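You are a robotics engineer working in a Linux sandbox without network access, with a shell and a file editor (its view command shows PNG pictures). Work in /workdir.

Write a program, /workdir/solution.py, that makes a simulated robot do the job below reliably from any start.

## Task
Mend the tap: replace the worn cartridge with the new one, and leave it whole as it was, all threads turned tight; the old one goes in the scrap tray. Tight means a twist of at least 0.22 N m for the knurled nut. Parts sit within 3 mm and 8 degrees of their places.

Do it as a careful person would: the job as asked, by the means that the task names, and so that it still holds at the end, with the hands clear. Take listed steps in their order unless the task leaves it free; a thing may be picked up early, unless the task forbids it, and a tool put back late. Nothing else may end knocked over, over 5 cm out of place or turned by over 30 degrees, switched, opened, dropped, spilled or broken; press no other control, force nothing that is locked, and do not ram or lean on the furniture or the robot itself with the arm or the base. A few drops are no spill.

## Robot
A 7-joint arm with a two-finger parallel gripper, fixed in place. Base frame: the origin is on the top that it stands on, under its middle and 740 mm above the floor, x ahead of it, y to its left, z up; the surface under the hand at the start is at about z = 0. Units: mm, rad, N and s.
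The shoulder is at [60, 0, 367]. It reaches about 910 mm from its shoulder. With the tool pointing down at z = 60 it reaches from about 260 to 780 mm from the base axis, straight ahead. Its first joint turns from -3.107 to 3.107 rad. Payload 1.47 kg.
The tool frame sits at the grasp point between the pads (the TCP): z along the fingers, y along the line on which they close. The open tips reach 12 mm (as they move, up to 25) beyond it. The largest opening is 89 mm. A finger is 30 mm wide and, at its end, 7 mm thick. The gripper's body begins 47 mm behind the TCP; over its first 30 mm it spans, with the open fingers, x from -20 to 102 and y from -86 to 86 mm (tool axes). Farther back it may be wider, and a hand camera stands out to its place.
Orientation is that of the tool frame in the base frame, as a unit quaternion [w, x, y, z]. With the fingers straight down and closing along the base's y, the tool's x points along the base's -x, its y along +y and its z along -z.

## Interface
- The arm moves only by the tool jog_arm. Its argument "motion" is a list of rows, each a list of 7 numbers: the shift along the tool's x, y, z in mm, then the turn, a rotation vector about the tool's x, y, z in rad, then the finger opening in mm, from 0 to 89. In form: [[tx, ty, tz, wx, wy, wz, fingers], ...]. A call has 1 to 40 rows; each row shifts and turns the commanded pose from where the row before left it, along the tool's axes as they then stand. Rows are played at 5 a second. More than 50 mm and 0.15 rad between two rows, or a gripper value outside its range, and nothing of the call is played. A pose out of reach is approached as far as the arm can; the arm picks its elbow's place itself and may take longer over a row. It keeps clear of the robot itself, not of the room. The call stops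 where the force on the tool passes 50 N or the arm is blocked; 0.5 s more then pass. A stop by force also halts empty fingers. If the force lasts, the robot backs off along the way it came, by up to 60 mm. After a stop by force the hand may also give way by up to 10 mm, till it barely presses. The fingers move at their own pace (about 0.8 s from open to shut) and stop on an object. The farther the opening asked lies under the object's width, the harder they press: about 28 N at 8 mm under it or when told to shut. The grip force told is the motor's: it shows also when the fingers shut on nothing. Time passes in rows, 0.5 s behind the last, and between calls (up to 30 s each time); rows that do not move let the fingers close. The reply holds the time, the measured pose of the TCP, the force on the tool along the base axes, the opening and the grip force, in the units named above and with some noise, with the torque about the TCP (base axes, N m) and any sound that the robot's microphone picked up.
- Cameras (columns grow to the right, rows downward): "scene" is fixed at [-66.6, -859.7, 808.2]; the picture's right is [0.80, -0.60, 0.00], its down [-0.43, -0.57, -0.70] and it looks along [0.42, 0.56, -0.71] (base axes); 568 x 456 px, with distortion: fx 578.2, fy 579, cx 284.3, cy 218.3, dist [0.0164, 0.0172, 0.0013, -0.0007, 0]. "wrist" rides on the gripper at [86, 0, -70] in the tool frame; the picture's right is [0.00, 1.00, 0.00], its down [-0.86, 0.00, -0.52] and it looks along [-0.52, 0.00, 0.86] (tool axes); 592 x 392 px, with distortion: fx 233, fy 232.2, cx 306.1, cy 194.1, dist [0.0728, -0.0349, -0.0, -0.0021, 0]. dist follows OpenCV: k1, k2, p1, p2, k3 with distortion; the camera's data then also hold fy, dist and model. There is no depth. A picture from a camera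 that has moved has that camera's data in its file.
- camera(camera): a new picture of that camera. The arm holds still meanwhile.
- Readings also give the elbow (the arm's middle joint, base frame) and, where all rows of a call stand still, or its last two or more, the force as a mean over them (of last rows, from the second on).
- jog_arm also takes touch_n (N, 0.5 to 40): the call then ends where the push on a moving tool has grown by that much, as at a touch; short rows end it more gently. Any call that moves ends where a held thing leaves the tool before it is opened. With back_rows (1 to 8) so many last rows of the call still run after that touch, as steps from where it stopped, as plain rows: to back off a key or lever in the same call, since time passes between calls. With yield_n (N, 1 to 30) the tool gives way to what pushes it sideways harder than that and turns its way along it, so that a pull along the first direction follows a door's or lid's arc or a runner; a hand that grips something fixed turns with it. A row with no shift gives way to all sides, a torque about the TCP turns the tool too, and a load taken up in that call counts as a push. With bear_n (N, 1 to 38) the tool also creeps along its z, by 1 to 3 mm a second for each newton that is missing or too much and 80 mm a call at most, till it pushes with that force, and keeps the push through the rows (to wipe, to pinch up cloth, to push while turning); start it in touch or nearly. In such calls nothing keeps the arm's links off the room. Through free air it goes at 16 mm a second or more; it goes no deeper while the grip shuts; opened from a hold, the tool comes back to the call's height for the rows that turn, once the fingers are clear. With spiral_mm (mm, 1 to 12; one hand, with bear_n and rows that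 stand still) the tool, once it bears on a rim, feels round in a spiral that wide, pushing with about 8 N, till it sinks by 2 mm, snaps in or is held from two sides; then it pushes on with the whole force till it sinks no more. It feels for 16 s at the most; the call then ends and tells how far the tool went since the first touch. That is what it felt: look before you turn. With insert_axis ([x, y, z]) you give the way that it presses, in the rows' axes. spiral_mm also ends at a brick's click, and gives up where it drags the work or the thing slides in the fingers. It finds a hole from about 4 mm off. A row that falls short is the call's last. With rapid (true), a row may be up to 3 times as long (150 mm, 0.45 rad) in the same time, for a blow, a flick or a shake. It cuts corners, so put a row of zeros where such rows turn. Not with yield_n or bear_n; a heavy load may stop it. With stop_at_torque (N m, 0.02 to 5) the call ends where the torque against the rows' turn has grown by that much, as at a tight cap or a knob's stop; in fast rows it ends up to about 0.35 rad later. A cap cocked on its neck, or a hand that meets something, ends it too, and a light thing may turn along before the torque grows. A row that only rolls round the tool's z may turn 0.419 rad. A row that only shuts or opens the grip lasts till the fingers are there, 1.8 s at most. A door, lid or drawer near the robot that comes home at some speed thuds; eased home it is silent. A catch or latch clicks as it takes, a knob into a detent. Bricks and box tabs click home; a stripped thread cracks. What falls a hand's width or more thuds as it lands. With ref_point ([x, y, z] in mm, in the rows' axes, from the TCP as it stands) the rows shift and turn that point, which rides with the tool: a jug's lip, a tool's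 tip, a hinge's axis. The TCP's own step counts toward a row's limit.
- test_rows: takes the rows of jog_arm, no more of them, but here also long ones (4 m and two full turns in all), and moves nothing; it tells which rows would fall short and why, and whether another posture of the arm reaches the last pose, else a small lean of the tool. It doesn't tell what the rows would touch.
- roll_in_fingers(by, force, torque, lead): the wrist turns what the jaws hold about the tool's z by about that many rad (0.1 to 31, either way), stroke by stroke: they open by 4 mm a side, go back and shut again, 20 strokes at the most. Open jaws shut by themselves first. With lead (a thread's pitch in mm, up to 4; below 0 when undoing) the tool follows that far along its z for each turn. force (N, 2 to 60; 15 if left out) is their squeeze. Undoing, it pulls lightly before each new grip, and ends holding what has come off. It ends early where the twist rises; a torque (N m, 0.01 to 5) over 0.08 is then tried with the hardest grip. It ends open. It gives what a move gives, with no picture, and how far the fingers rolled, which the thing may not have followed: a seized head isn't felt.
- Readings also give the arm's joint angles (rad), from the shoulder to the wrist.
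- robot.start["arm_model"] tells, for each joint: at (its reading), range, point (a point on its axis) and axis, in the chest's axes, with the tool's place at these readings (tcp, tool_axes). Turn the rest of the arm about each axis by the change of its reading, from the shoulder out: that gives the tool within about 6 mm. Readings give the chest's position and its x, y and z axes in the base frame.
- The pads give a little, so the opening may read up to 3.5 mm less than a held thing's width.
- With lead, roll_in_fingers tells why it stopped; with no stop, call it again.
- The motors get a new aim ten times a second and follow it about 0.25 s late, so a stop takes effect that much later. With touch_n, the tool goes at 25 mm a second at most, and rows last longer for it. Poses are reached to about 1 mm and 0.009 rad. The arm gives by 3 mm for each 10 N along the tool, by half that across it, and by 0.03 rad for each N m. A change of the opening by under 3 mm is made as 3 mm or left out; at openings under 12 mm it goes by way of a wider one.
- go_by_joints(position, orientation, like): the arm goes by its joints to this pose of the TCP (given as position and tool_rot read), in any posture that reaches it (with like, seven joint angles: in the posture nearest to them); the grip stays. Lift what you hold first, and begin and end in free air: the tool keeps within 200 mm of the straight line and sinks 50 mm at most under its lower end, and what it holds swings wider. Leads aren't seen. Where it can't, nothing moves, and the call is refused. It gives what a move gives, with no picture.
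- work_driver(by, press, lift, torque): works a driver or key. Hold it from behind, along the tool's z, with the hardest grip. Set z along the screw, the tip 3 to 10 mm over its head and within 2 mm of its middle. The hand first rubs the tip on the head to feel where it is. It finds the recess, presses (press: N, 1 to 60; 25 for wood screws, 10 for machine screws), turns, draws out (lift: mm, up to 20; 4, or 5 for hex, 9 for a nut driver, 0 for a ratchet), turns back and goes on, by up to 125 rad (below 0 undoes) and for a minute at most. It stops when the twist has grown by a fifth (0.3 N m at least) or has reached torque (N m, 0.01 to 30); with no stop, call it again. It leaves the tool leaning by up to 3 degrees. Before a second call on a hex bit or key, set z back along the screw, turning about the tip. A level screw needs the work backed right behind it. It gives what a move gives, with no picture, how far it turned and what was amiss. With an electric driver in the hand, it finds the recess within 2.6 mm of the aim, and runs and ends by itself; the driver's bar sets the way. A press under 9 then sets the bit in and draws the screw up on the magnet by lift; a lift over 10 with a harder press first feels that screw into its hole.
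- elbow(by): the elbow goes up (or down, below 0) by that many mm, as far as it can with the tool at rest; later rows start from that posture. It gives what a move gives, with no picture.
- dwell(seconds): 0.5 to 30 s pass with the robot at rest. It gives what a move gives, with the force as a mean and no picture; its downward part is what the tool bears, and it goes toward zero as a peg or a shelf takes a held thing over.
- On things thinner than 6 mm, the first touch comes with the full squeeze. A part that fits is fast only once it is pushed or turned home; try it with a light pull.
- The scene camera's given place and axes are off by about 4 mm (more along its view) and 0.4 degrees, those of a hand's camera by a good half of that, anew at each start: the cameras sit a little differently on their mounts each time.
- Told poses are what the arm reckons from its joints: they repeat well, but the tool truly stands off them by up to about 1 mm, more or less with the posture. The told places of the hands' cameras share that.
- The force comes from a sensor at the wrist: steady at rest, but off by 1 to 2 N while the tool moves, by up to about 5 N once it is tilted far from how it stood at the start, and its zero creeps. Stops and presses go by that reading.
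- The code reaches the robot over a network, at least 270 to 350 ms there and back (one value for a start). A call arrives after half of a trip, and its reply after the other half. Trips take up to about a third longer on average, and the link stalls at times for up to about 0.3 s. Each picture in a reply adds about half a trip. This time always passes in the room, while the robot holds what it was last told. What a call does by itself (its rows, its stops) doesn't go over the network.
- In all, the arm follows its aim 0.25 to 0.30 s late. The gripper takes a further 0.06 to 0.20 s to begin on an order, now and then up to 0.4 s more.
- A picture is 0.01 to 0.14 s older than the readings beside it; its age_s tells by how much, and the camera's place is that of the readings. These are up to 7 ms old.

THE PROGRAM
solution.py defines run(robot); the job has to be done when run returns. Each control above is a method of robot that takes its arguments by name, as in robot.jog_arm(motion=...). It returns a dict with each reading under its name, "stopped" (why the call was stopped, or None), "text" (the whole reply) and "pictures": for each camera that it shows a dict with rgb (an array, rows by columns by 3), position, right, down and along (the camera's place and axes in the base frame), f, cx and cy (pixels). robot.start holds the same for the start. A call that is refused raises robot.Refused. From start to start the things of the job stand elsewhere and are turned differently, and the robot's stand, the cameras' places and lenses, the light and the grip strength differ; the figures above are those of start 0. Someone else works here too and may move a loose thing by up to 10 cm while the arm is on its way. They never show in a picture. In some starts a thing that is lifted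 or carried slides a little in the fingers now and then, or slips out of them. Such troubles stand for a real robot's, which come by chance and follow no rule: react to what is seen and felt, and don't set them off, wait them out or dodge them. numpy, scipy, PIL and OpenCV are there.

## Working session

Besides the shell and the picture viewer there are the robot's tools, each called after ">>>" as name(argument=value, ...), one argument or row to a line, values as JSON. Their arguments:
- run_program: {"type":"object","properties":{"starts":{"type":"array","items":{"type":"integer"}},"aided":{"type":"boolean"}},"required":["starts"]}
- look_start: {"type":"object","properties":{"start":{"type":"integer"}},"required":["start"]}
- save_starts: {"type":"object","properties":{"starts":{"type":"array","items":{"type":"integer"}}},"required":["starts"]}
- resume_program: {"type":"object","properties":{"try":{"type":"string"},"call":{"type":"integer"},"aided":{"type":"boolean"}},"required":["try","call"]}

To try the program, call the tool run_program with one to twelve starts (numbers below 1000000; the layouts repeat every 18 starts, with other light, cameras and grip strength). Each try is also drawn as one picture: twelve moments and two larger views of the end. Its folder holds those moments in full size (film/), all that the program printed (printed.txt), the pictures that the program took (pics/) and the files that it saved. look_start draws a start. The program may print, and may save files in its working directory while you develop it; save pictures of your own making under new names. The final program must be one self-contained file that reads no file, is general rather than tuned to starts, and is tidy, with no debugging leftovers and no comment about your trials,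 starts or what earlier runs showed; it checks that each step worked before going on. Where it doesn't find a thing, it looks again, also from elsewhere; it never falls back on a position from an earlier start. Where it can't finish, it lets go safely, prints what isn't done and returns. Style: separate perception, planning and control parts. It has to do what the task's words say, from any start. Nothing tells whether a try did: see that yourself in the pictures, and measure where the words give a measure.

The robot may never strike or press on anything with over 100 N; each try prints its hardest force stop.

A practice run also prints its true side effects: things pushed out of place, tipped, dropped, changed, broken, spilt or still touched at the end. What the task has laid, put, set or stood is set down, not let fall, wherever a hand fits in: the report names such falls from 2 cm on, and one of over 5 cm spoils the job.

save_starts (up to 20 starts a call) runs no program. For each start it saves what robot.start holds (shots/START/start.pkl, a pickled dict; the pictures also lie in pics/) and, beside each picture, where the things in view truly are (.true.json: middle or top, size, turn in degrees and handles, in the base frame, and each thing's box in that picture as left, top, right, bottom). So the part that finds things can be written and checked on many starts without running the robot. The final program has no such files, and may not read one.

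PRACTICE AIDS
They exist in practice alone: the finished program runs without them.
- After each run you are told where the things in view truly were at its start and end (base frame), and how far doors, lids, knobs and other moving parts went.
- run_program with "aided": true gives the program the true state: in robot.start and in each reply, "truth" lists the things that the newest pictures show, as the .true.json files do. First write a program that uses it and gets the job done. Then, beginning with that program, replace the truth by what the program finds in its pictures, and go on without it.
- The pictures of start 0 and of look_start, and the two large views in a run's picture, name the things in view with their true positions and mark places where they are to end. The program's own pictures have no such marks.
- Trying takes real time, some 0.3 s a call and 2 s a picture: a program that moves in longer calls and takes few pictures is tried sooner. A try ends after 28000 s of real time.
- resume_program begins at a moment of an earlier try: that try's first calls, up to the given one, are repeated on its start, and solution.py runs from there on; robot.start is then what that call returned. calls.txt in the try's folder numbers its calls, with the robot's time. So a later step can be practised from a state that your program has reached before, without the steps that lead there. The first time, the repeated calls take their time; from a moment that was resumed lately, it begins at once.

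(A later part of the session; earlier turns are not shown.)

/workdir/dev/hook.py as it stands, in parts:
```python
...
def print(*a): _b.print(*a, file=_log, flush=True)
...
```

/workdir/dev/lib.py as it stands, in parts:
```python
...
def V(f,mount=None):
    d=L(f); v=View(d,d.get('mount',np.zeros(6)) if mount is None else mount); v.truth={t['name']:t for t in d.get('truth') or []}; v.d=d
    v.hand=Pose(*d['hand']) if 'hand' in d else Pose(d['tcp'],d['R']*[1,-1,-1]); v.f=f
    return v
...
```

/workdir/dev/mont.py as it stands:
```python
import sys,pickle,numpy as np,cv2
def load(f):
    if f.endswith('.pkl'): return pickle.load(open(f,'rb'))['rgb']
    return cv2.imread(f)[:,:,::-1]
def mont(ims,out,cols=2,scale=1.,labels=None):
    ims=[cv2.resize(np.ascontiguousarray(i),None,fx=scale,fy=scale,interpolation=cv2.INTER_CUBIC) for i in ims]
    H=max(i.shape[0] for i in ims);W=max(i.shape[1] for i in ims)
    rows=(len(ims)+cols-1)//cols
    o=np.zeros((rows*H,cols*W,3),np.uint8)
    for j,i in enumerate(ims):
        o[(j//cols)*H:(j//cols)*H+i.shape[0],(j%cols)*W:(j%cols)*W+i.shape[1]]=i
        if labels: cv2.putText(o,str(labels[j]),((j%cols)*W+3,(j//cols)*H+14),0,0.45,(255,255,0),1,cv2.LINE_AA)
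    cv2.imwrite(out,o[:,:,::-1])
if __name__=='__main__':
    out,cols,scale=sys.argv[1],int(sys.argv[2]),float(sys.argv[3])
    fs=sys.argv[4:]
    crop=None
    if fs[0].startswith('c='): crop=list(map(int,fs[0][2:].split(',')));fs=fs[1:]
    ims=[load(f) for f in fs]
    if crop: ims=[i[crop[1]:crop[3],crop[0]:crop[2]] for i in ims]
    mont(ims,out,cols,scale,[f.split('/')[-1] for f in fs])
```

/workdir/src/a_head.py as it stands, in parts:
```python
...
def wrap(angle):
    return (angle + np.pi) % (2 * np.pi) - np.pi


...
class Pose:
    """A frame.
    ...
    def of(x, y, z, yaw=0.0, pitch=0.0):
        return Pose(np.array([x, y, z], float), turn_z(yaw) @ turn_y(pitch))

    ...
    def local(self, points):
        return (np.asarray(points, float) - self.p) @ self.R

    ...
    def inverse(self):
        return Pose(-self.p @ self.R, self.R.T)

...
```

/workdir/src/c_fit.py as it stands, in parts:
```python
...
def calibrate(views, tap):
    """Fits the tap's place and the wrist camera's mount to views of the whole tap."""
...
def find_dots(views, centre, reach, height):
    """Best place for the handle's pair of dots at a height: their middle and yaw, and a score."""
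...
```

View /tmp/m.png

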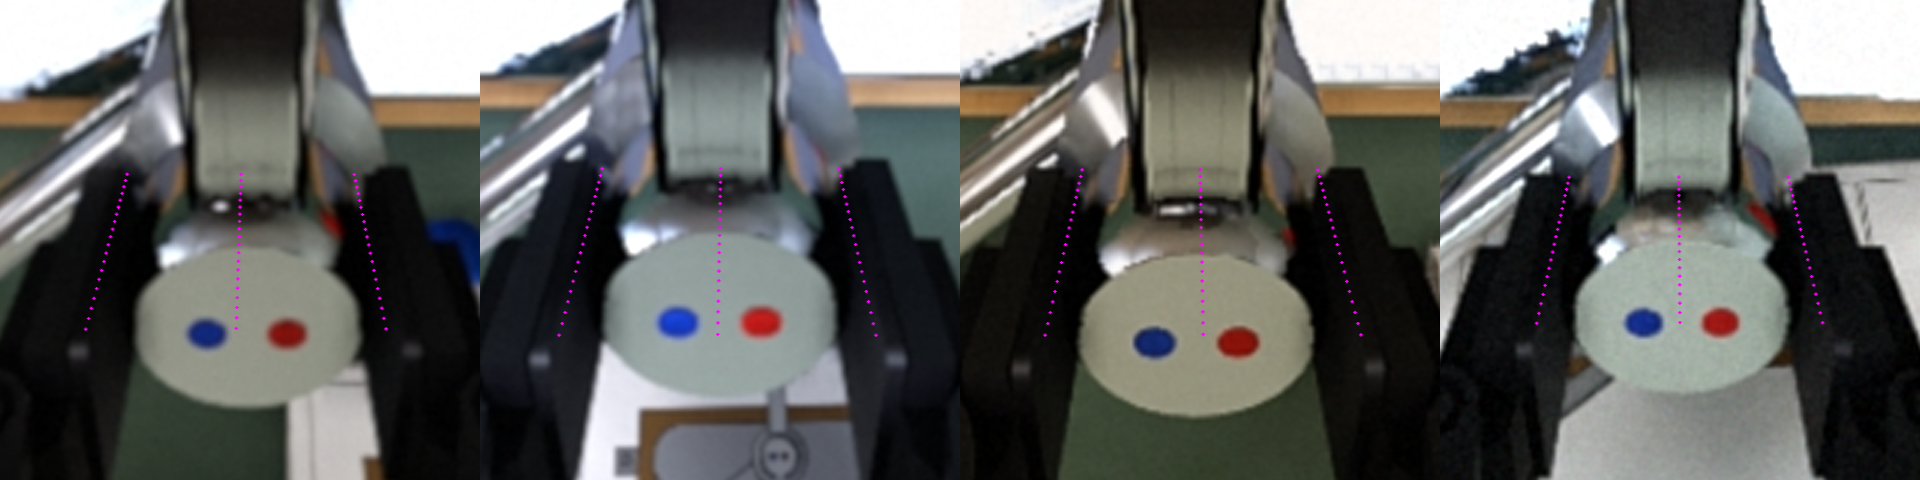

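```bash
cd /workdir; ls; ls src dev; cat src/a_head.py src/b_view.py
```

```text
dev
pics
runs
shots
solution.py
src
start0
dev:
base.py
e1.py
e10.py
e11.py
e12.py
e13.py
e14.py
e15.py
e16.py
e17.py
e18.py
e2.py
e3.py
e4.py
e5.py
e6.py
e7.py
e8.py
e9.py
geo.py
hook.py
lib.py
mont.py
slides.py
t1.py
t2.py
t3.py
t4.py

src:
a_head.py
b_view.py
c_fit.py
d_plan.py
e_arm.py
"""Mend a single-lever tap: swap the worn cartridge for the new one.

Perception finds the tap, the tray and the loose parts, planning chooses places and hand
poses, control moves the arm, and Job strings the steps together and checks each of them.
Lengths are in mm, angles in rad, forces in N, all in the base frame unless said otherwise.
"""
from dataclasses import dataclass, replace
from functools import cached_property

import cv2
import numpy as np
from scipy.optimize import least_squares
from scipy.signal import fftconvolve
from scipy.spatial.transform import Rotation

# ======================================================================================
# The things of the job
# ======================================================================================

UP = np.array([0.0, 0.0, 1.0])
BOARD_HALF = np.array([45.0, 140.0])    # along and across the lever
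BOARD_TOP = 24.0
TRAY_HALF = np.array([65.0, 50.0])
TRAY_FLOOR, TRAY_RIM = 4.0, 25.0
DOT_OFFSET, DOT_HEIGHT = 6.0, 31.6      # the blue and the red dot on the handle


@dataclass(frozen=True)
class Part:
    name: str
    radius: float       # of its foot
    height: float
    width: float        # where the fingers take it
    hold: float         # height of the TCP over its foot when it is held
    home: float         # height of its foot on the tap


HANDLE = Part("handle", 20.0, 32.0, 40.0, 29.5, 122.0)
DOME = Part("dome cover", 26.5, 28.0, 53.0, 27.0, 90.0)
NUT = Part("knurled nut", 23.0, 16.0, 46.0, 26.5, 92.0)
WORN = Part("worn cartridge", 16.5, 66.0, 24.0, 62.0, 72.0)
NEW = replace(WORN, name="new cartridge")


def wrap(angle):
    return (angle + np.pi) % (2 * np.pi) - np.pi


def turn_z(angle):
    return Rotation.from_rotvec([0, 0, angle]).as_matrix()


def turn_y(angle):
    return Rotation.from_rotvec([0, angle, 0]).as_matrix()


@dataclass(frozen=True, eq=False)
class Pose:
    """A frame.

    A part's origin is the middle of its foot, z its axis, and x runs along its lever or lug.
    The hand's origin is the TCP, x points to its camera and z from the fingers to the wrist.
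    """
    p: np.ndarray
    R: np.ndarray

    @staticmethod
    def of(x, y, z, yaw=0.0, pitch=0.0):
        return Pose(np.array([x, y, z], float), turn_z(yaw) @ turn_y(pitch))

    @property
    def yaw(self):
        return np.arctan2(-self.R[0, 1], self.R[1, 1])

    @property
    def pitch(self):
        return np.arctan2(-self.R[2, 0], self.R[2, 2])

    @property
    def tilt(self):
        return np.arccos(np.clip(self.R[2, 2], -1, 1))

    def at(self, points):
        return np.asarray(points, float) @ self.R.T + self.p

    def local(self, points):
        return (np.asarray(points, float) - self.p) @ self.R

    def __matmul__(self, other):
        return Pose(self.at(other.p), self.R @ other.R)

    def inverse(self):
        return Pose(-self.p @ self.R, self.R.T)

    def shifted(self, shift):
        return Pose(self.p + shift, self.R)

    def nudged(self, change):
        """Shifted by change[:3] and turned by change[3:], both in its own axes."""
        return self @ Pose(np.asarray(change[:3], float), Rotation.from_rotvec(change[3:]).as_matrix())


# ======================================================================================
# Perception
# ======================================================================================

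class View:
    """One picture with its camera; mount corrects the camera's told place, in its own axes."""

    def __init__(self, picture, mount=np.zeros(6)):
        self.rgb = np.asarray(picture["rgb"], np.float32)
        axes = np.column_stack([picture["right"], picture["down"], picture["along"]])
        self.told = Pose(np.array(picture["position"], float), Rotation.from_matrix(axes).as_matrix())
        self.focal = np.array([picture["f"], picture.get("fy", picture["f"])], float)
        self.centre = np.array([picture["cx"], picture["cy"]], float)
        self.dist = np.array(picture.get("dist", [0] * 5), float)
        self.camera = self.told.nudged(mount)

    def project(self, points, camera=None):
        """Pixels of points; those outside the lens's cone land far outside the picture."""
        q = (camera or self.camera).local(points)
        depth = np.maximum(q[..., 2], 1e-3)
        x, y = q[..., 0] / depth, q[..., 1] / depth
        r = np.minimum(x * x + y * y, 2.6)
        k1, k2, p1, p2, k3 = self.dist
        gain = 1 + r * (k1 + r * (k2 + r * k3))
        inside = r < 2.6
        u = x * gain + inside * (2 * p1 * x * y + p2 * (r + 2 * x * x))
        v = y * gain + inside * (p1 * (r + 2 * y * y) + 2 * p2 * x * y)
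        return np.clip(np.stack([u, v], -1) * self.focal + self.centre, -9999, 9999)

    def rays(self, pixels):
        matrix = np.array([[self.focal[0], 0, self.centre[0]], [0, self.focal[1], self.centre[1]], [0, 0, 1]])
        flat = cv2.undistortPoints(np.asarray(pixels, float).reshape(-1, 1, 2), matrix, self.dist).reshape(-1, 2)
        rays = np.column_stack([flat, np.ones(len(flat))]) @ self.camera.R.T
        return rays / np.linalg.norm(rays, axis=1, keepdims=True)

    def hit(self, pixels, height):
        rays = self.rays(pixels)
        return self.camera.p + rays * (height - self.camera.p[2]) / np.minimum(rays[:, 2:], -1e-3)

    def shows(self, points, border=2):
        pixels = self.project(points)
        return np.all((pixels > border) & (pixels < np.array(self.rgb.shape[1::-1]) - 1 - border), -1)

    @staticmethod
    def sample(image, pixels, outside=0.0):
        """Interpolated values of an image at a two-dimensional array of pixels."""
        pixels = pixels.astype(np.float32)
        return cv2.remap(np.asarray(image, np.float32), pixels[..., 0], pixels[..., 1], cv2.INTER_LINEAR,
                         borderValue=(outside,) * 3)

    @cached_property
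    def log(self):
        return np.log(cv2.GaussianBlur(self.rgb, (0, 0), 0.7) + 6)

    @cached_property
    def grey(self):
        return np.sqrt(self.rgb.mean(-1) + 4)

    @cached_property
    def warm(self):
        """Log ratios red over green and green over blue."""
        return self.log[..., 0] - self.log[..., 1], self.log[..., 1] - self.log[..., 2]

    @cached_property
    def wood(self):
        rg, gb = self.warm
        return (rg > 0.08) & (rg < 0.62) & (gb > 0.22)

    @cached_property
    def red(self):
        rg, gb = self.warm
        return (rg > 0.7) & (gb < 0.45 * rg)

    @cached_property
    def table(self):
        """Pixels that show the green table top."""
        rg, gb = (cv2.GaussianBlur(ratio, (0, 0), 1.0) for ratio in self.warm)
        green = (gb - rg) / 2
        fits = (rg < 0) & (gb > -0.1) & (self.rgb[..., 1] > 18)
        sure = green[fits & (green > 0.11)]
        if sure.size < 500:
            return np.zeros(green.shape, bool)
        mask = (fits & (green > 0.64 * np.median(sure))).astype(np.uint8)
        return cv2.morphologyEx(mask, cv2.MORPH_OPEN, np.ones((4, 4), np.uint8)) > 0


def level_grid(centre, reach, step, height):
    offsets = np.arange(-round(reach / step), round(reach / step) + 1) * step
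    x, y = np.meshgrid(centre[0] + offsets, centre[1] + offsets, indexing="ij")
    return np.stack([x, y, np.full_like(x, height)], -1)


def find_rectangle(view, mask, height, half, hollow, centre, reach, step):
    """Best place on the table for a level rectangle (with a hollow) that mask shows, and its score."""
    grid = level_grid(centre, reach, step, height)
    pixels = view.project(grid)
    seen, table = view.sample(mask, pixels), view.sample(view.table, pixels)
    offsets = level_grid((0, 0), np.hypot(*half) + 30, step, 0)
    best = (None, -np.inf)
    yaws = np.radians(np.arange(0, 180, 6))
    for _ in range(2):
        for yaw in yaws:
            local = np.abs(offsets @ turn_z(yaw))[..., :2]
            whole = np.all(local < half, -1)
            within = whole & ~np.all(local < hollow, -1)
            around = np.all(local < half + 28, -1) & ~np.all(local < half + 6, -1)
            core = np.all(local < hollow - 6, -1)
            around = around / around.sum()
            score = (fftconvolve(seen, within / within.sum() - around - 0.7 * core / max(core.sum(), 1), "same")
                     + 0.6 * fftconvolve(table, around - whole / whole.sum(), "same"))
            index = np.unravel_index(score.argmax(), score.shape)
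            if score[index] > best[1]:
                best = (Pose.of(*grid[index][:2], 0, yaw), score[index])
        yaws = best[0].yaw + np.radians([-4, -2, 2, 4])
    return best


def find_board(view, centre=(250, 0), reach=850):
    """The tap's board, roughly; the lever's side is taken to be the one toward the robot."""
    board, score = find_rectangle(view, view.wood, BOARD_TOP - 4, BOARD_HALF, BOARD_HALF - 15, centre, reach, 4.0)
    if score < 0.6:
        return None
    return board if board.R[:, 0] @ board.p < 0 else board @ Pose.of(0, 0, 0, np.pi)


def find_tray(view, centre=(250, 0), reach=850, step=5.0):
    tray, score = find_rectangle(view, view.red, 18, TRAY_HALF, np.zeros(2), centre, reach, step)
    return tray if score > 0.85 else None
```

```bash
cd /workdir; cat src/c_fit.py src/d_plan.py src/e_arm.py; cat dev/hook.py dev/lib.py dev/e18.py
```

```text
# An outline is a line on a thing across which one colour channel falls off, going outward.
CHANNELS = {"grey": (1 / 3, 1 / 3, 1 / 3), "wood": (1.0, 0.0, 0.0), "red": (1.0, -0.5, -0.5),
            "blue": (-0.5, -0.5, 1.0), "yellow": (0.5, 0.5, -1.0)}


@dataclass
class Outline:
    points: np.ndarray
    along: np.ndarray
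    outward: np.ndarray
    channel: str
    either_way: bool = False    # the channel may also rise
    weight: float = 1.0

    def only(self, keep):
        return replace(self, points=self.points[keep], along=self.along[keep], outward=self.outward[keep])


def circle(centre, radius, channel, count=48, inward=False, **more):
    angles = np.linspace(0, 2 * np.pi, count, endpoint=False)
    radial = np.column_stack([np.cos(angles), np.sin(angles), np.zeros(count)])
    return Outline(centre + radius * radial, np.cross(UP, radial), -radial if inward else radial, channel, **more)


def segment(start, end, outward, channel, count, **more):
    start, end = np.array(start, float), np.array(end, float)
    along = (end - start) / np.linalg.norm(end - start)
    return Outline(np.linspace(start, end, count), np.tile(along, (count, 1)), np.tile(outward, (count, 1)),
                   channel, **more)


def dot_outlines(height):
    return [circle([0, -DOT_OFFSET, height], 3.0, "red", 16, weight=1.5),
            circle([0, DOT_OFFSET, height], 3.0, "blue", 16, weight=1.5)]


def tap_outlines(eye):
    """The handle's dots, and those top edges of the board that stand out clearly from eye."""
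    outlines = dot_outlines(HANDLE.home + DOT_HEIGHT)
    for axis in (0, 1):
        for sign in (-1, 1):
            outward, along = sign * np.eye(3)[axis], np.eye(3)[1 - axis]
            middle = outward * BOARD_HALF[axis] + UP * BOARD_TOP
            span = along * (BOARD_HALF[1 - axis] - 8)
            slant = (eye - middle) @ outward / (eye[2] - BOARD_TOP)
            if not -0.01 < slant < 0.3:
                edge = segment(middle - span, middle + span, outward, "wood", 20 if axis else 40)
                outlines.append(edge.only(np.abs(edge.points[:, 1]) > 45))
    return outlines


class Edges:
    """Where the picture has the edges that belong to the outlines of a thing near a pose."""

    def __init__(self, view, pose, outlines, reach, camera=None):
        steps = np.arange(-reach - 1.5, reach + 1.6, 0.5)
        found = []
        for outline in outlines:
            pixels, along, outward = (view.project(pose.at(outline.points + shift), camera)
                                      for shift in (0, 0.5 * outline.along, 0.5 * outline.outward))
            normals = (along - pixels)[:, ::-1] * [1, -1]
            normals /= np.linalg.norm(normals, axis=1, keepdims=True) + 1e-9
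            normals *= np.sign(np.sum(normals * (outward - pixels), 1))[:, None]
            profile = view.sample(view.rgb, pixels[:, None] + steps[:, None] * normals[:, None]) @ CHANNELS[outline.channel]
            fall = (profile[:, :-4] + profile[:, 1:-3] - profile[:, 3:-1] - profile[:, 4:]) / 2
            fall = np.abs(fall) if outline.either_way else fall
            offsets = steps[2:-2]
            peak = 1 + np.argmax((fall * (1 - 0.4 * (offsets / (reach + 0.5)) ** 2))[:, 1:-1], 1)
            before, top, after = (fall[np.arange(len(peak)), peak + k] for k in (-1, 0, 1))
            offset = offsets[peak] + 0.25 * np.clip((after - before) / (2 * top - before - after + 1e-6), -1, 1)
            clear = (top > 5) & (top >= before) & (top >= after) & view.shows(pose.at(outline.points), reach + 3)
            found.append((outline.points, pixels + offset[:, None] * normals, normals,
                          clear * np.clip(top / 15, 0, 1) * outline.weight))
        self.view = view
        self.points, self.pixels, self.normals, self.weights = map(np.concatenate, zip(*found))

    def misses(self, pose, camera=None):
        return np.sum((self.view.project(pose.at(self.points), camera) - self.pixels) * self.normals, 1)

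    def support(self, pose, camera=None):
        """The share of the outlines that the picture bears out."""
        return np.mean((self.weights > 0) & (np.abs(self.misses(pose, camera)) < 0.8))


def solve(misses, spread):
    """The change that makes the misses (in pixels) least; spread tells what change to expect."""
    spread = np.asarray(spread, float)

    def terms(scaled):
        miss = misses(scaled * spread) / 0.4
        return np.append(np.sign(miss) * np.sqrt(np.log1p(miss ** 2)), scaled)
    return least_squares(terms, np.zeros(len(spread)), method="lm", max_nfev=30 * len(spread)).x * spread


def calibrate(views, tap):
    """Fits the tap's place and the wrist camera's mount to views of the whole tap."""
    mount = np.zeros(6)
    for reach in (6, 4, 2, 2):
        edges = [Edges(view, tap, tap_outlines(tap.local(view.told.p)), reach, view.told.nudged(mount))
                 for view in views]

        def changed(change):
            return tap @ Pose.of(*change[:2], 0, change[2]), mount + change[3:]

        def misses(change):
            pose, trial = changed(change)
            return np.concatenate([e.weights * e.misses(pose, e.view.told.nudged(trial)) for e in edges]) / (reach / 2)
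        tap, mount = changed(solve(misses, [10, 10, 0.05, 3, 3, 3, 0.006, 0.006, 0.006]))
    return tap, mount, [e.support(tap, e.view.told.nudged(mount)) for e in edges]


def find_dots(views, centre, reach, height):
    """Best place for the handle's pair of dots at a height: their middle and yaw, and a score."""
    grid = level_grid(centre, reach, 1.0, height)
    marks = []
    for view in views:
        log = view.sample(view.log, view.project(grid))
        spots = cv2.GaussianBlur(log, (0, 0), 1.3) - cv2.GaussianBlur(log, (0, 0), 5.0)
        marks.append([spots[..., 0] - spots[..., 1:].max(-1), spots[..., 2] - spots[..., :2].max(-1)])
    red, blue = np.mean(marks, 0)
    best = (None, -np.inf)
    for yaw in np.radians(np.arange(0, 360, 10)):
        dx, dy, _ = turn_z(yaw) @ [0, DOT_OFFSET, 0]
        score = np.minimum(*(cv2.warpAffine(image, np.array([[1, 0, sign * dy], [0, 1, sign * dx]]), image.shape[::-1])
                             for image, sign in ((red, 1), (blue, -1))))
        index = np.unravel_index(score.argmax(), score.shape)
        if score[index] > best[1]:
            best = (Pose.of(*grid[index], yaw), score[index])
    return best


# ======================================================================================
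# Planning
# ======================================================================================

SHOULDER = np.array([60.0, 0.0, 367.0])


def heading(point):
    return np.arctan2(point[1] - SHOULDER[1], point[0] - SHOULDER[0])


def wrist_roll(hand):
    """About where the last joint stands for a hand pose."""
    return wrap(heading(hand.p) - hand.yaw)


def line(start, goal, step, turn=None):
    """Poses on the straight way; turn is the change of yaw, the shortest if left out."""
    turn = wrap(goal.yaw - start.yaw) if turn is None else turn
    lean = goal.pitch - start.pitch
    count = int(np.ceil(max(np.linalg.norm(goal.p - start.p) / step, (abs(turn) + abs(lean)) / 0.125, 1)))
    return [Pose.of(*(start.p + share * (goal.p - start.p)), start.yaw + share * turn, start.pitch + share * lean)
            for share in np.arange(1, count + 1) / count]


def turn_toward(start, roll, goal):
    """The change of yaw to the goal that leaves the last joint within its range."""
    rough = wrap(heading(goal.p) - heading(start.p)) + roll - wrist_roll(goal)
    return rough + wrap(goal.yaw - start.yaw - rough)


def within_reach(point, near=290.0, far=630.0):
    """The point, shifted toward or from the arm's axis into its easy range."""
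    offset = np.append(point[:2] - SHOULDER[:2], 0)
    radius = np.linalg.norm(offset)
    return point + offset * (np.clip(radius, near, far) / radius - 1)


# ======================================================================================
# Control
# ======================================================================================

FLIP = np.array([1.0, -1.0, -1.0])      # between the hand's axes and the robot's tool axes


class Trouble(Exception):
    """A step did not work."""


class Dropped(Trouble):
    """The held part has left the fingers."""


class Arm:
    """Moves the hand between poses, and notices when it is stopped or loses what it holds."""

    def __init__(self, robot):
        self.robot = robot
        self.opening = 89.0
        self.holding = None
        self.mount = np.zeros(6)
        self.sounds = []
        self._note(robot.start)

    def _note(self, reply):
        w, x, y, z = reply["tool_rot"]
        self.pose = Pose(np.array(reply["position"], float), Rotation.from_quat([x, y, z, w]).as_matrix() * FLIP)
        self.gap = reply["finger_gap"]
        self.roll = reply["joint angles"][6]
        self.force = np.array(reply.get("mean force", reply["contact_force"]), float)
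        self.stopped = reply["stopped"] or ""
        if reply.get("heard"):
            self.sounds.append(str(reply["heard"]))
        if self.holding and ("left the tool" in self.stopped or self.gap < 0.3 * self.holding.width):
            part, self.holding = self.holding, None
            raise Dropped(f"the {part.name} slipped out of the fingers")
        return self.stopped

    def heard(self, sound):
        """Whether that sound came since the last time of asking."""
        sounds, self.sounds = self.sounds, []
        return any(sound in text for text in sounds)

    def look(self, camera="wrist"):
        picture = self.robot.camera(camera=camera)["pictures"][camera]
        return View(picture, self.mount) if camera == "wrist" else View(picture)

    def _rows(self, poses):
        rows, before = [], self.pose
        for pose in poses:
            step = before.inverse() @ pose
            turn = Rotation.from_matrix(step.R).as_rotvec()
            rows.append([*map(float, step.p * FLIP), *map(float, turn * FLIP), self.opening])
            before = pose
        return rows

    def _play(self, rows, **options):
        for first in range(0, len(rows), 40):
            if self._note(self.robot.jog_arm(motion=rows[first:first + 40], **options)):
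                break
        return self.stopped

    def _still(self, count=1):
        return [[0, 0, 0, 0, 0, 0, self.opening]] * count

    def follow(self, poses, **options):
        """Goes through the poses and comes to rest; returns why it was stopped, if it was."""
        return self._play(self._rows(poses) + self._still(), **options)

    def reaches(self, poses):
        sparse = poses[::-1][::int(np.ceil(len(poses) / 30))][::-1]
        return not self.robot.test_rows(motion=self._rows(sparse)).get("would fall short")

    def move(self, goal, step=30.0, **options):
        return self.follow(line(self.pose, goal, step), **options)

    def rise(self, height, step=30.0):
        if height > self.pose.p[2]:
            self.move(self.pose.shifted(UP * (height - self.pose.p[2])), step)

    def settle(self, goal, tolerance=0.35):
        """Creeps the last bit onto a pose."""
        for _ in range(6):
            miss = goal.p - self.pose.p
            if np.hypot(*miss[:2]) < tolerance and abs(miss[2]) < 1.0 and abs(wrap(goal.yaw - self.pose.yaw)) < 0.012:
                break
            self.move(goal)

    def fingers(self, opening):
        self.opening = float(opening)
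        self._play(self._still())


import builtins as _b, pickle as _pk, sys as _sys
_log = open('log.txt', 'w')
def print(*a): _b.print(*a, file=_log, flush=True)
_count = [0]
def _look(self, camera='wrist'):
    rep = self.robot.camera(camera=camera); pic = rep['pictures'][camera]
    f = _sys._getframe(1); tag = f.f_code.co_name
    if tag in ('look', '<listcomp>'): tag = f.f_back.f_code.co_name
    _count[0] += 1
    d = dict(pic); d.update(hand=(self.pose.p, self.pose.R), truth=rep.get('truth'), mount=self.mount, gap=self.gap, holding=self.holding and self.holding.name)
    _pk.dump(d, open('%03d_%s.pkl' % (_count[0], tag), 'wb'))
    v = View(pic, self.mount) if camera == 'wrist' else View(pic)
    v.truth = {t['name']: t for t in rep.get('truth') or []}; v.number = _count[0]
    return v
Arm.look = _look
import pickle,json,time,sys,glob,re
sys.path.insert(0,'dev')
from mont import mont
exec(''.join(open(f).read() for f in sorted(glob.glob('src/[a-d]_*.py'))))
np.set_printoptions(precision=2,suppress=True,linewidth=200)
def L(f): return pickle.load(open(f,'rb'))
def V(f,mount=None):
    d=L(f); v=View(d,d.get('mount',np.zeros(6)) if mount is None else mount); v.truth={t['name']:t for t in d.get('truth') or []}; v.d=d
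    v.hand=Pose(*d['hand']) if 'hand' in d else Pose(d['tcp'],d['R']*[1,-1,-1]); v.f=f
    return v
def show(view,pose,outlines,size=70,scale=4,edges=None,centre=None):
    c=view.project(pose.at(np.mean(np.concatenate([o.points for o in outlines]),0)) if centre is None else centre).round().astype(int)
    M=np.array([[scale,0,-(c[0]-size)*scale],[0,scale,-(c[1]-size)*scale]],float)
    im=cv2.warpAffine(view.rgb.astype(np.uint8),M,(2*size*scale,2*size*scale),flags=cv2.INTER_CUBIC)
    for o in outlines:
        for p in view.project(pose.at(o.points)): cv2.circle(im,tuple(np.round((M@[*p,1])*16).astype(int)),16,(255,0,255),-1,cv2.LINE_AA,4)
    if edges is not None:
        for p,w in zip(edges.pixels,edges.weights):
            if w>0: cv2.circle(im,tuple(np.round((M@[*p,1])*16).astype(int)),14,(0,255,255),-1,cv2.LINE_AA,4)
    return im
def run(robot):
    arm=Arm(robot); scene=View(robot.start['pictures']['scene']); tap=find_board(scene)
    _pk.dump(robot.start,open('start.pkl','wb'))
    side=np.sign(wrist_roll(tap)); arm.rise(345)
    for x,y,z,w in ((20,0,345,0),(60,130*side,345,1.3),(90,-130*side,345,2.4),(0,0,250,1.4),(0,0,195,0)):
        p=tap.at([x,y,z])
        if z>300: p=within_reach(p)
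        g=Pose.of(*p,tap.yaw+side*w)
        if z<300: arm.follow(line(arm.pose,g.shifted(UP*(arm.pose.p[2]-z)),35,turn_toward(arm.pose,arm.roll,g)))
        print(arm.follow(line(arm.pose,g,35,turn_toward(arm.pose,arm.roll,g))),arm.pose.p-g.p,arm.roll,wrist_roll(g)); v=arm.look()
    t=v.truth['tap handle']; phi=np.radians(t['yaw']-90); c=v.truth['dome cover']['centre']
    g=Pose.of(c[0],c[1],152,phi); arm.opening=70.; arm.move(g); arm.settle(g); arm.look(); arm.fingers(0); arm.follow([arm.pose]); print('grip',arm.pose.p,arm.force); arm.look(); arm.fingers(89)
    for w in (0,1.57):
        g=Pose.of(c[0],c[1],200,phi+side*w); arm.rise(200); arm.move(g)
        if w: 
            g=g.shifted(UP*(172-200)); arm.move(g); arm.look()
    arm.rise(220)
```

```bash
cd /workdir; cat dev/t4.py | head -40; ls runs | tail -30; ls runs/018*/ | head -70; cat > dev/t5.py <<'E'
exec(open('dev/lib.py').read())
for d in sorted(glob.glob('runs/020_start*'))[:4]:
    print(d)
    for f in sorted(glob.glob(d+'/00*.pkl')):
        v=V(f); q=v.hand.inverse()@v.told
        print('  ',q.p,np.degrees(Rotation.from_matrix(q.R).as_rotvec()),v.d.get('age_s'))
E
python3 dev/t5.py
```

```text
exec(open('dev/lib.py').read())
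ims=[]
for d in ('runs/020_start3','runs/020_start8','runs/020_start0','runs/020_start2'):
    vs=[V(f) for f in sorted(glob.glob(d+'/00*.pkl'))]
    tr=vs[4].truth['dome cover']; b=Pose.of(*tr['centre'][:2],0,np.radians(tr['yaw']-90))
    dots,sc=find_dots([vs[4]],b.p,30,153.6)
    tap,mount,sup=calibrate([vs[i] for i in [0,1,2,3,4,5,7]],Pose.of(*dots.p[:2],0,b.yaw))
    v=V(vs[6].f,mount); g=v.d['gap']/2
    print(d,vs[5].hand.p,v.hand.p,tap.p, v.hand.local(v.told.p), (v.hand.R.T@v.told.R).round(3).ravel())
    ol=[segment([11,s*g,-24],[11,s*g,10],[0,-s,0],'grey',20) for s in (-1,1)]+[segment([x,0,-24],[x,0,10],[0,1,0],'grey',20) for x in (11,)]
    ims.append(show(v,v.hand,ol,80,3))
mont(ims,'/tmp/m.png',4,1)
018_start10
018_start14
018_start2
018_start4
018_start5
018_start8
019_start15
019_start20
019_start22
019_start23
019_start26
019_start28
019_start32
019_start33
019_start38
019_start41
019_start44
019_start5
020_start0
020_start1
020_start11
020_start12
020_start15
020_start16
020_start2
020_start3
020_start6
020_start7
020_start8
020_start9
runs/018_start10/:
01_top.pkl
02_hover.pkl
03_near.pkl
04_open.pkl
05_grip.pkl
06_up.pkl
07_over.pkl
08_low.pkl
09_parked.pkl
10_hover.pkl
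11_near.pkl
12_open.pkl
13_grip.pkl
14_up.pkl
15_over.pkl
16_low.pkl
17_parked.pkl
18_nut.pkl
19_lost.pkl
20_lost.pkl
calls.txt
film
film.png
pics
printed.txt
solution.py

runs/018_start14/:
01_top.pkl
02_hover.pkl
03_near.pkl
04_open.pkl
05_grip.pkl
06_up.pkl
07_over.pkl
08_low.pkl
09_parked.pkl
10_hover.pkl
11_near.pkl
12_open.pkl
13_grip.pkl
14_up.pkl
15_over.pkl
16_low.pkl
17_parked.pkl
18_nut.pkl
19_up.pkl
20_over.pkl
21_low.pkl
22_parked.pkl
23_hover.pkl
24_near.pkl
25_open.pkl
26_grip.pkl
27_up.pkl
28_over.pkl
29_low.pkl
30_parked.pkl
31_hover.pkl
32_near.pkl
33_open.pkl
34_grip.pkl
35_up.pkl
36_over.pkl
37_low.pkl
38_parked.pkl
39_hover.pkl
40_near.pkl
41_open.pkl
runs/020_start0
   [84.69  0.05 70.83] [ 109.77 -109.78  -30.68] 0.038
   [85.48  0.61 70.61] [ 109.77 -109.86  -30.5 ] 0.027
   [86.24 -0.11 70.88] [ 109.57 -109.97  -30.5 ] 0.038
   [85.79  0.84 70.82] [ 109.73 -109.8   -30.53] 0.025
   [85.05  0.16 71.  ] [ 109.72 -109.82  -30.73] 0.056
   [84.78  0.61 70.71] [ 109.81 -109.75  -30.64] 0.027
   [84.78  0.47 70.61] [ 109.82 -109.75  -30.66] 0.042
   [85.8   0.56 70.5 ] [ 109.73 -109.84  -30.56] 0.047
runs/020_start1
   [85.6  -1.02 70.6 ] [ 109.51 -109.65  -30.72] 0.037
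   [85.78 -0.39 70.5 ] [ 109.59 -109.58  -30.49] 0.026
   [86.53  1.01 70.5 ] [ 109.69 -109.62  -30.42] 0.031
   [86.41 -0.19 70.76] [ 109.67 -109.66  -30.52] 0.016
   [85.5  -0.76 70.6 ] [ 109.72 -109.69  -30.77] 0.022
   [85.3  -0.92 70.66] [ 109.58 -109.59  -30.79] 0.027
   [85.3  -0.94 70.5 ] [ 109.6  -109.76  -30.75] 0.016
   [86.74 -0.11 70.63] [ 109.52 -109.72  -30.46] 0.032
runs/020_start11
   [85.83  0.82 69.93] [ 109.59 -109.69  -30.56] 0.019
   [85.02  0.59 70.58] [ 109.67 -109.7   -30.5 ] 0.046
   [85.31 -0.36 70.71] [ 109.71 -109.75  -30.61] 0.042
   [84.73  0.34 70.92] [ 109.69 -109.9   -30.45] 0.03
   [86.06  0.55 70.7 ] [ 109.52 -109.71  -30.56] 0.043
   [85.84  0.07 70.6 ] [ 109.61 -109.7   -30.62] 0.018
   [85.78  0.54 71.01] [ 109.65 -109.79  -30.44] 0.038
   [84.75  0.59 70.26] [ 109.75 -109.7   -30.53] 0.04
runs/020_start12
   [85.81  0.51 70.44] [ 109.63 -109.78  -30.53] 0.042
   [85.19  0.55 70.54] [ 109.91 -109.67  -30.57] 0.034
   [85.19  0.02 70.34] [ 109.76 -109.56  -30.71] 0.043
   [85.18  0.42 70.47] [ 109.73 -109.65  -30.59] 0.035
   [86.3   0.64 70.74] [ 109.89 -109.65  -30.44] 0.016
   [85.9   0.84 70.4 ] [ 109.89 -109.59  -30.5 ] 0.033
   [86.1  0.7 70.2] [ 109.78 -109.71  -30.48] 0.046
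   [84.96  0.36 70.67] [ 109.8  -109.66  -30.54] 0.045
```

```bash
cd /workdir; cat dev/t3.py; cat > dev/t5.py <<'E'
exec(open('dev/lib.py').read())
NOM=Pose(np.array([85.6,0.2,70.6]),Rotation.from_rotvec(np.radians([109.7,-109.7,-30.57])).as_matrix())
for mode in (0,1):
  errs=[]
  for d in sorted(glob.glob('runs/020_start*')):
    vs=[V(f) for f in sorted(glob.glob(d+'/00*.pkl'))]
    if mode:
        for v in vs: v.told=v.hand@NOM; v.camera=v.told
    tr=vs[4].truth['dome cover']; b=Pose.of(*tr['centre'][:2],0,np.radians(tr['yaw']-90))
    dots,sc=find_dots([vs[4]],b.p,30,153.6)
    use=[vs[i] for i in [0,1,2,3,4]]
    tap,mount,sup=calibrate(use,Pose.of(*dots.p[:2],0,b.yaw))
    e=b.local(tap.p)[:2]; errs.append(e)
    print(d[-7:],e,np.degrees(wrap(tap.yaw-b.yaw)).round(2),mount[:3],np.degrees(mount[3:]),np.round(sup,2), 'grip',b.local(vs[6].hand.p)[:2])
  print(np.sqrt(np.mean(np.square(errs),0)))
E
python3 dev/t5.py
```

```text
exec(open('dev/lib.py').read())
def cal(views, tap, sp):
    mount = np.zeros(6); f0=views[0].focal.copy(); c0=views[0].centre.copy(); k=np.zeros(3)
    def setk(k):
        for v in views: v.focal=f0*(1+k[0]); v.centre=c0+k[1:]
    for reach in (6, 4, 2, 2):
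        setk(k)
        edges = [Edges(view, tap, tap_outlines(tap.local(view.told.p)), reach, view.told.nudged(mount)) for view in views]
        def changed(change): return tap.nudged(change[:6]), mount + change[6:12]
        def misses(change):
            pose, trial = changed(change); setk(k+change[12:])
            return np.concatenate([e.weights * e.misses(pose, e.view.told.nudged(trial)) for e in edges]) / (reach / 2)
        ch=solve(misses, sp); tap, mount = changed(ch); k=k+ch[12:]
    setk(k); ms=[e.misses(tap,e.view.told.nudged(mount))[e.weights>0.9] for e in edges]; setk(np.zeros(3))
    return tap, mount,k,[np.median(np.abs(m)) for m in ms]
e=1e-6
for name,sp in (('plain',[10,10,e,e,e,.05,3,3,5,.006,.006,.006,e,e,e]),('tilt',[10,10,1,.003,.003,.05,3,3,5,.006,.006,.006,e,e,e]),('tilt+f',[10,10,1,.003,.003,.05,3,3,5,.006,.006,.006,.01,2,2])):
  print(name); E=[]
  for d in sorted(glob.glob('runs/020_*')):
    vs=[V(f) for f in sorted(glob.glob(d+'/00*.pkl'))]; t=time.time()
    tr=vs[4].truth['dome cover']; grip=vs[6].hand
    b=Pose.of(*tr['centre'][:2],0,np.radians(tr['yaw']-90))
    dots,sc=find_dots([vs[4]],b.p,30,153.6)
    tap,mount,k,ms=cal([vs[i] for i in [0,1,2,3,4,5,7]],Pose.of(*dots.p[:2],0,b.yaw),sp)
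    err=b.local(tap.at([0,0,125]))-[0,0,125]; E.append(err)
    print(d[9:].ljust(8),err,'tilt',(b.R.T@tap.R[:,2])[:2]*1000,mount[:3],mount[3:]*1000,k*[100,1,1],np.array(ms))
  print(np.sqrt(np.mean(np.square(E),0)))
_start0 [-0.6   0.77] 0.02 [-1.08  1.96  1.28] [-0.08  0.26  0.01] [0.85 0.83 0.32 0.73 0.78] grip [ 0.1 -0. ]
_start1 [-1.7  -0.35] 0.08 [-0.7   2.02 -1.29] [-0.17  0.3  -0.05] [0.89 0.82 0.56 0.64 0.88] grip [-0.1 -0.1]
start11 [-0.89  1.34] -0.07 [-0.15  0.81 -3.66] [-0.09 -0.04  0.08] [0.9  0.83 0.27 0.81 0.86] grip [-0.28  0.57]
start12 [0.97 0.72] -0.04 [1.48 1.49 0.41] [-0.25  0.08  0.12] [0.82 0.77 0.7  0.65 0.78] grip [0.1 0. ]
start15 [-0.68  0.98] -0.18 [-1.77  0.47 -9.88] [-0.2   0.1   0.22] [0.89 0.77 0.27 0.69 0.77] grip [-0.1  0.4]
start16 [ 0.66 -0.7 ] 0.03 [ 1.21  1.01 -1.51] [-0.12  0.46 -0.12] [0.84 0.73 0.6  0.63 0.83] grip [-0.21 -0.07]
_start2 [ 0.52 -0.44] -0.03 [-1.18  3.78 -7.43] [-0.14  0.21  0.01] [0.79 0.81 0.32 0.68 0.8 ] grip [-0.35  0.35]
_start3 [-0.05 -1.95] 0.16 [ 1.38  3.34 -2.21] [ 0.06  0.13 -0.21] [0.87 0.73 0.31 0.7  0.73] grip [ 0.1 -0.3]
_start6 [0.91 0.13] -0.09 [ 1.95 -0.24 -4.01] [ 0.11  0.04 -0.03] [0.72 0.62 0.79 0.71 0.7 ] grip [ 0.4 -0.1]
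_start7 [ 0.29 -0.05] 0.04 [1.5  0.24 4.65] [-0.14 -0.27 -0.04] [0.84 0.69 0.6  0.64 0.73] grip [ 0.35 -0.35]
_start8 [ 1.72 -0.33] -0.07 [1.48 2.69 2.16] [-0.12 -0.06 -0.08] [0.84 0.73 0.26 0.66 0.83] grip [-0.4 -0.1]
_start9 [-0.12  0.34] 0.0 [ 0.96  3.71 -6.67] [0.08 0.37 0.04] [0.79 0.73 0.77 0.72 0.68] grip [0.35 0.21]
[0.92 0.85]
_start0 [ 0.02 -0.06] -0.06 [-0.78  2.47  1.35] [0.03 0.18 0.11] [0.95 0.76 0.3  0.73 0.86] grip [ 0.1 -0. ]
_start1 [-1.12  0.28] 0.2 [-1.09  1.28 -2.12] [-0.35  0.46 -0.18] [0.92 0.83 0.6  0.69 0.72] grip [-0.1 -0.1]
start11 [-1.13  1.14] -0.07 [-0.22  1.05 -3.76] [-0.07 -0.03  0.18] [0.91 0.9  0.29 0.78 0.9 ] grip [-0.28  0.57]
start12 [0.14 0.19] 0.01 [1.84 1.45 0.6 ] [-0.23  0.11 -0.03] [0.8  0.72 0.7  0.61 0.78] grip [0.1 0. ]
start15 [-1.22  0.63] -0.01 [ -2.63   0.38 -10.35] [-0.21  0.24  0.11] [0.87 0.82 0.29 0.67 0.76] grip [-0.1  0.4]
start16 [ 0.46 -0.76] -0.16 [ 2.36  0.5  -1.82] [-0.19  0.25  0.02] [0.85 0.73 0.57 0.65 0.81] grip [-0.21 -0.07]
_start2 [0.53 0.09] -0.05 [-1.35  3.69 -7.18] [-0.12  0.27 -0.05] [0.78 0.79 0.3  0.65 0.79] grip [-0.35  0.35]
_start3 [-0.39 -0.94] 0.29 [ 1.26  3.49 -2.36] [ 0.08  0.13 -0.25] [0.84 0.73 0.3  0.66 0.68] grip [ 0.1 -0.3]
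_start6 [ 0.03 -0.16] -0.01 [ 2.11 -0.53 -4.29] [ 0.07  0.04 -0.01] [0.81 0.68 0.78 0.69 0.7 ] grip [ 0.4 -0.1]
_start7 [ 0.13 -0.91] 0.02 [0.74 0.13 4.63] [-0.15 -0.09  0.05] [0.85 0.62 0.58 0.56 0.72] grip [ 0.35 -0.35]
_start8 [0.35 0.41] -0.25 [1.43 2.72 2.06] [-0.07 -0.1   0.02] [0.81 0.74 0.27 0.67 0.79] grip [-0.4 -0.1]
_start9 [0.68 0.36] 0.01 [ 0.71  3.46 -6.51] [0.1  0.44 0.06] [0.82 0.72 0.74 0.69 0.63] grip [0.35 0.21]
[0.66 0.61]
```

```bash
cd /workdir; ls runs/018_start14 | tail -42 | tr '\n' ' '; cat > dev/t6.py <<'E'
exec(open('dev/lib.py').read())
d=sys.argv[1]; ims=[]
for n in sys.argv[2:]:
    f=glob.glob(f'{d}/{n}_*.pkl')[0]; v=V(f)
    im=cv2.resize(v.rgb.astype(np.uint8)[150:370,196:416],None,fx=2,fy=2,interpolation=cv2.INTER_CUBIC)
    cv2.putText(im,f.split('/')[-1][:-4],(4,16),0,0.6,(255,255,0),1); ims.append(im)
mont(ims,'/tmp/m.png',4,1)
E
python3 dev/t6.py runs/018_start14 13 17 19 22 26 32 33 34 35 36 40 41
```

```text
19_up.pkl 20_over.pkl 21_low.pkl 22_parked.pkl 23_hover.pkl 24_near.pkl 25_open.pkl 26_grip.pkl 27_up.pkl 28_over.pkl 29_low.pkl 30_parked.pkl 31_hover.pkl 32_near.pkl 33_open.pkl 34_grip.pkl 35_up.pkl 36_over.pkl 37_low.pkl 38_parked.pkl 39_hover.pkl 40_near.pkl 41_open.pkl 42_grip.pkl 43_up.pkl 44_over.pkl 45_low.pkl 46_parked.pkl 47_hover.pkl 48_near.pkl 49_open.pkl 50_grip.pkl 51_up.pkl 52_over.pkl 53_low.pkl 54_parked.pkl calls.txt film film.png pics printed.txt solution.py 
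```

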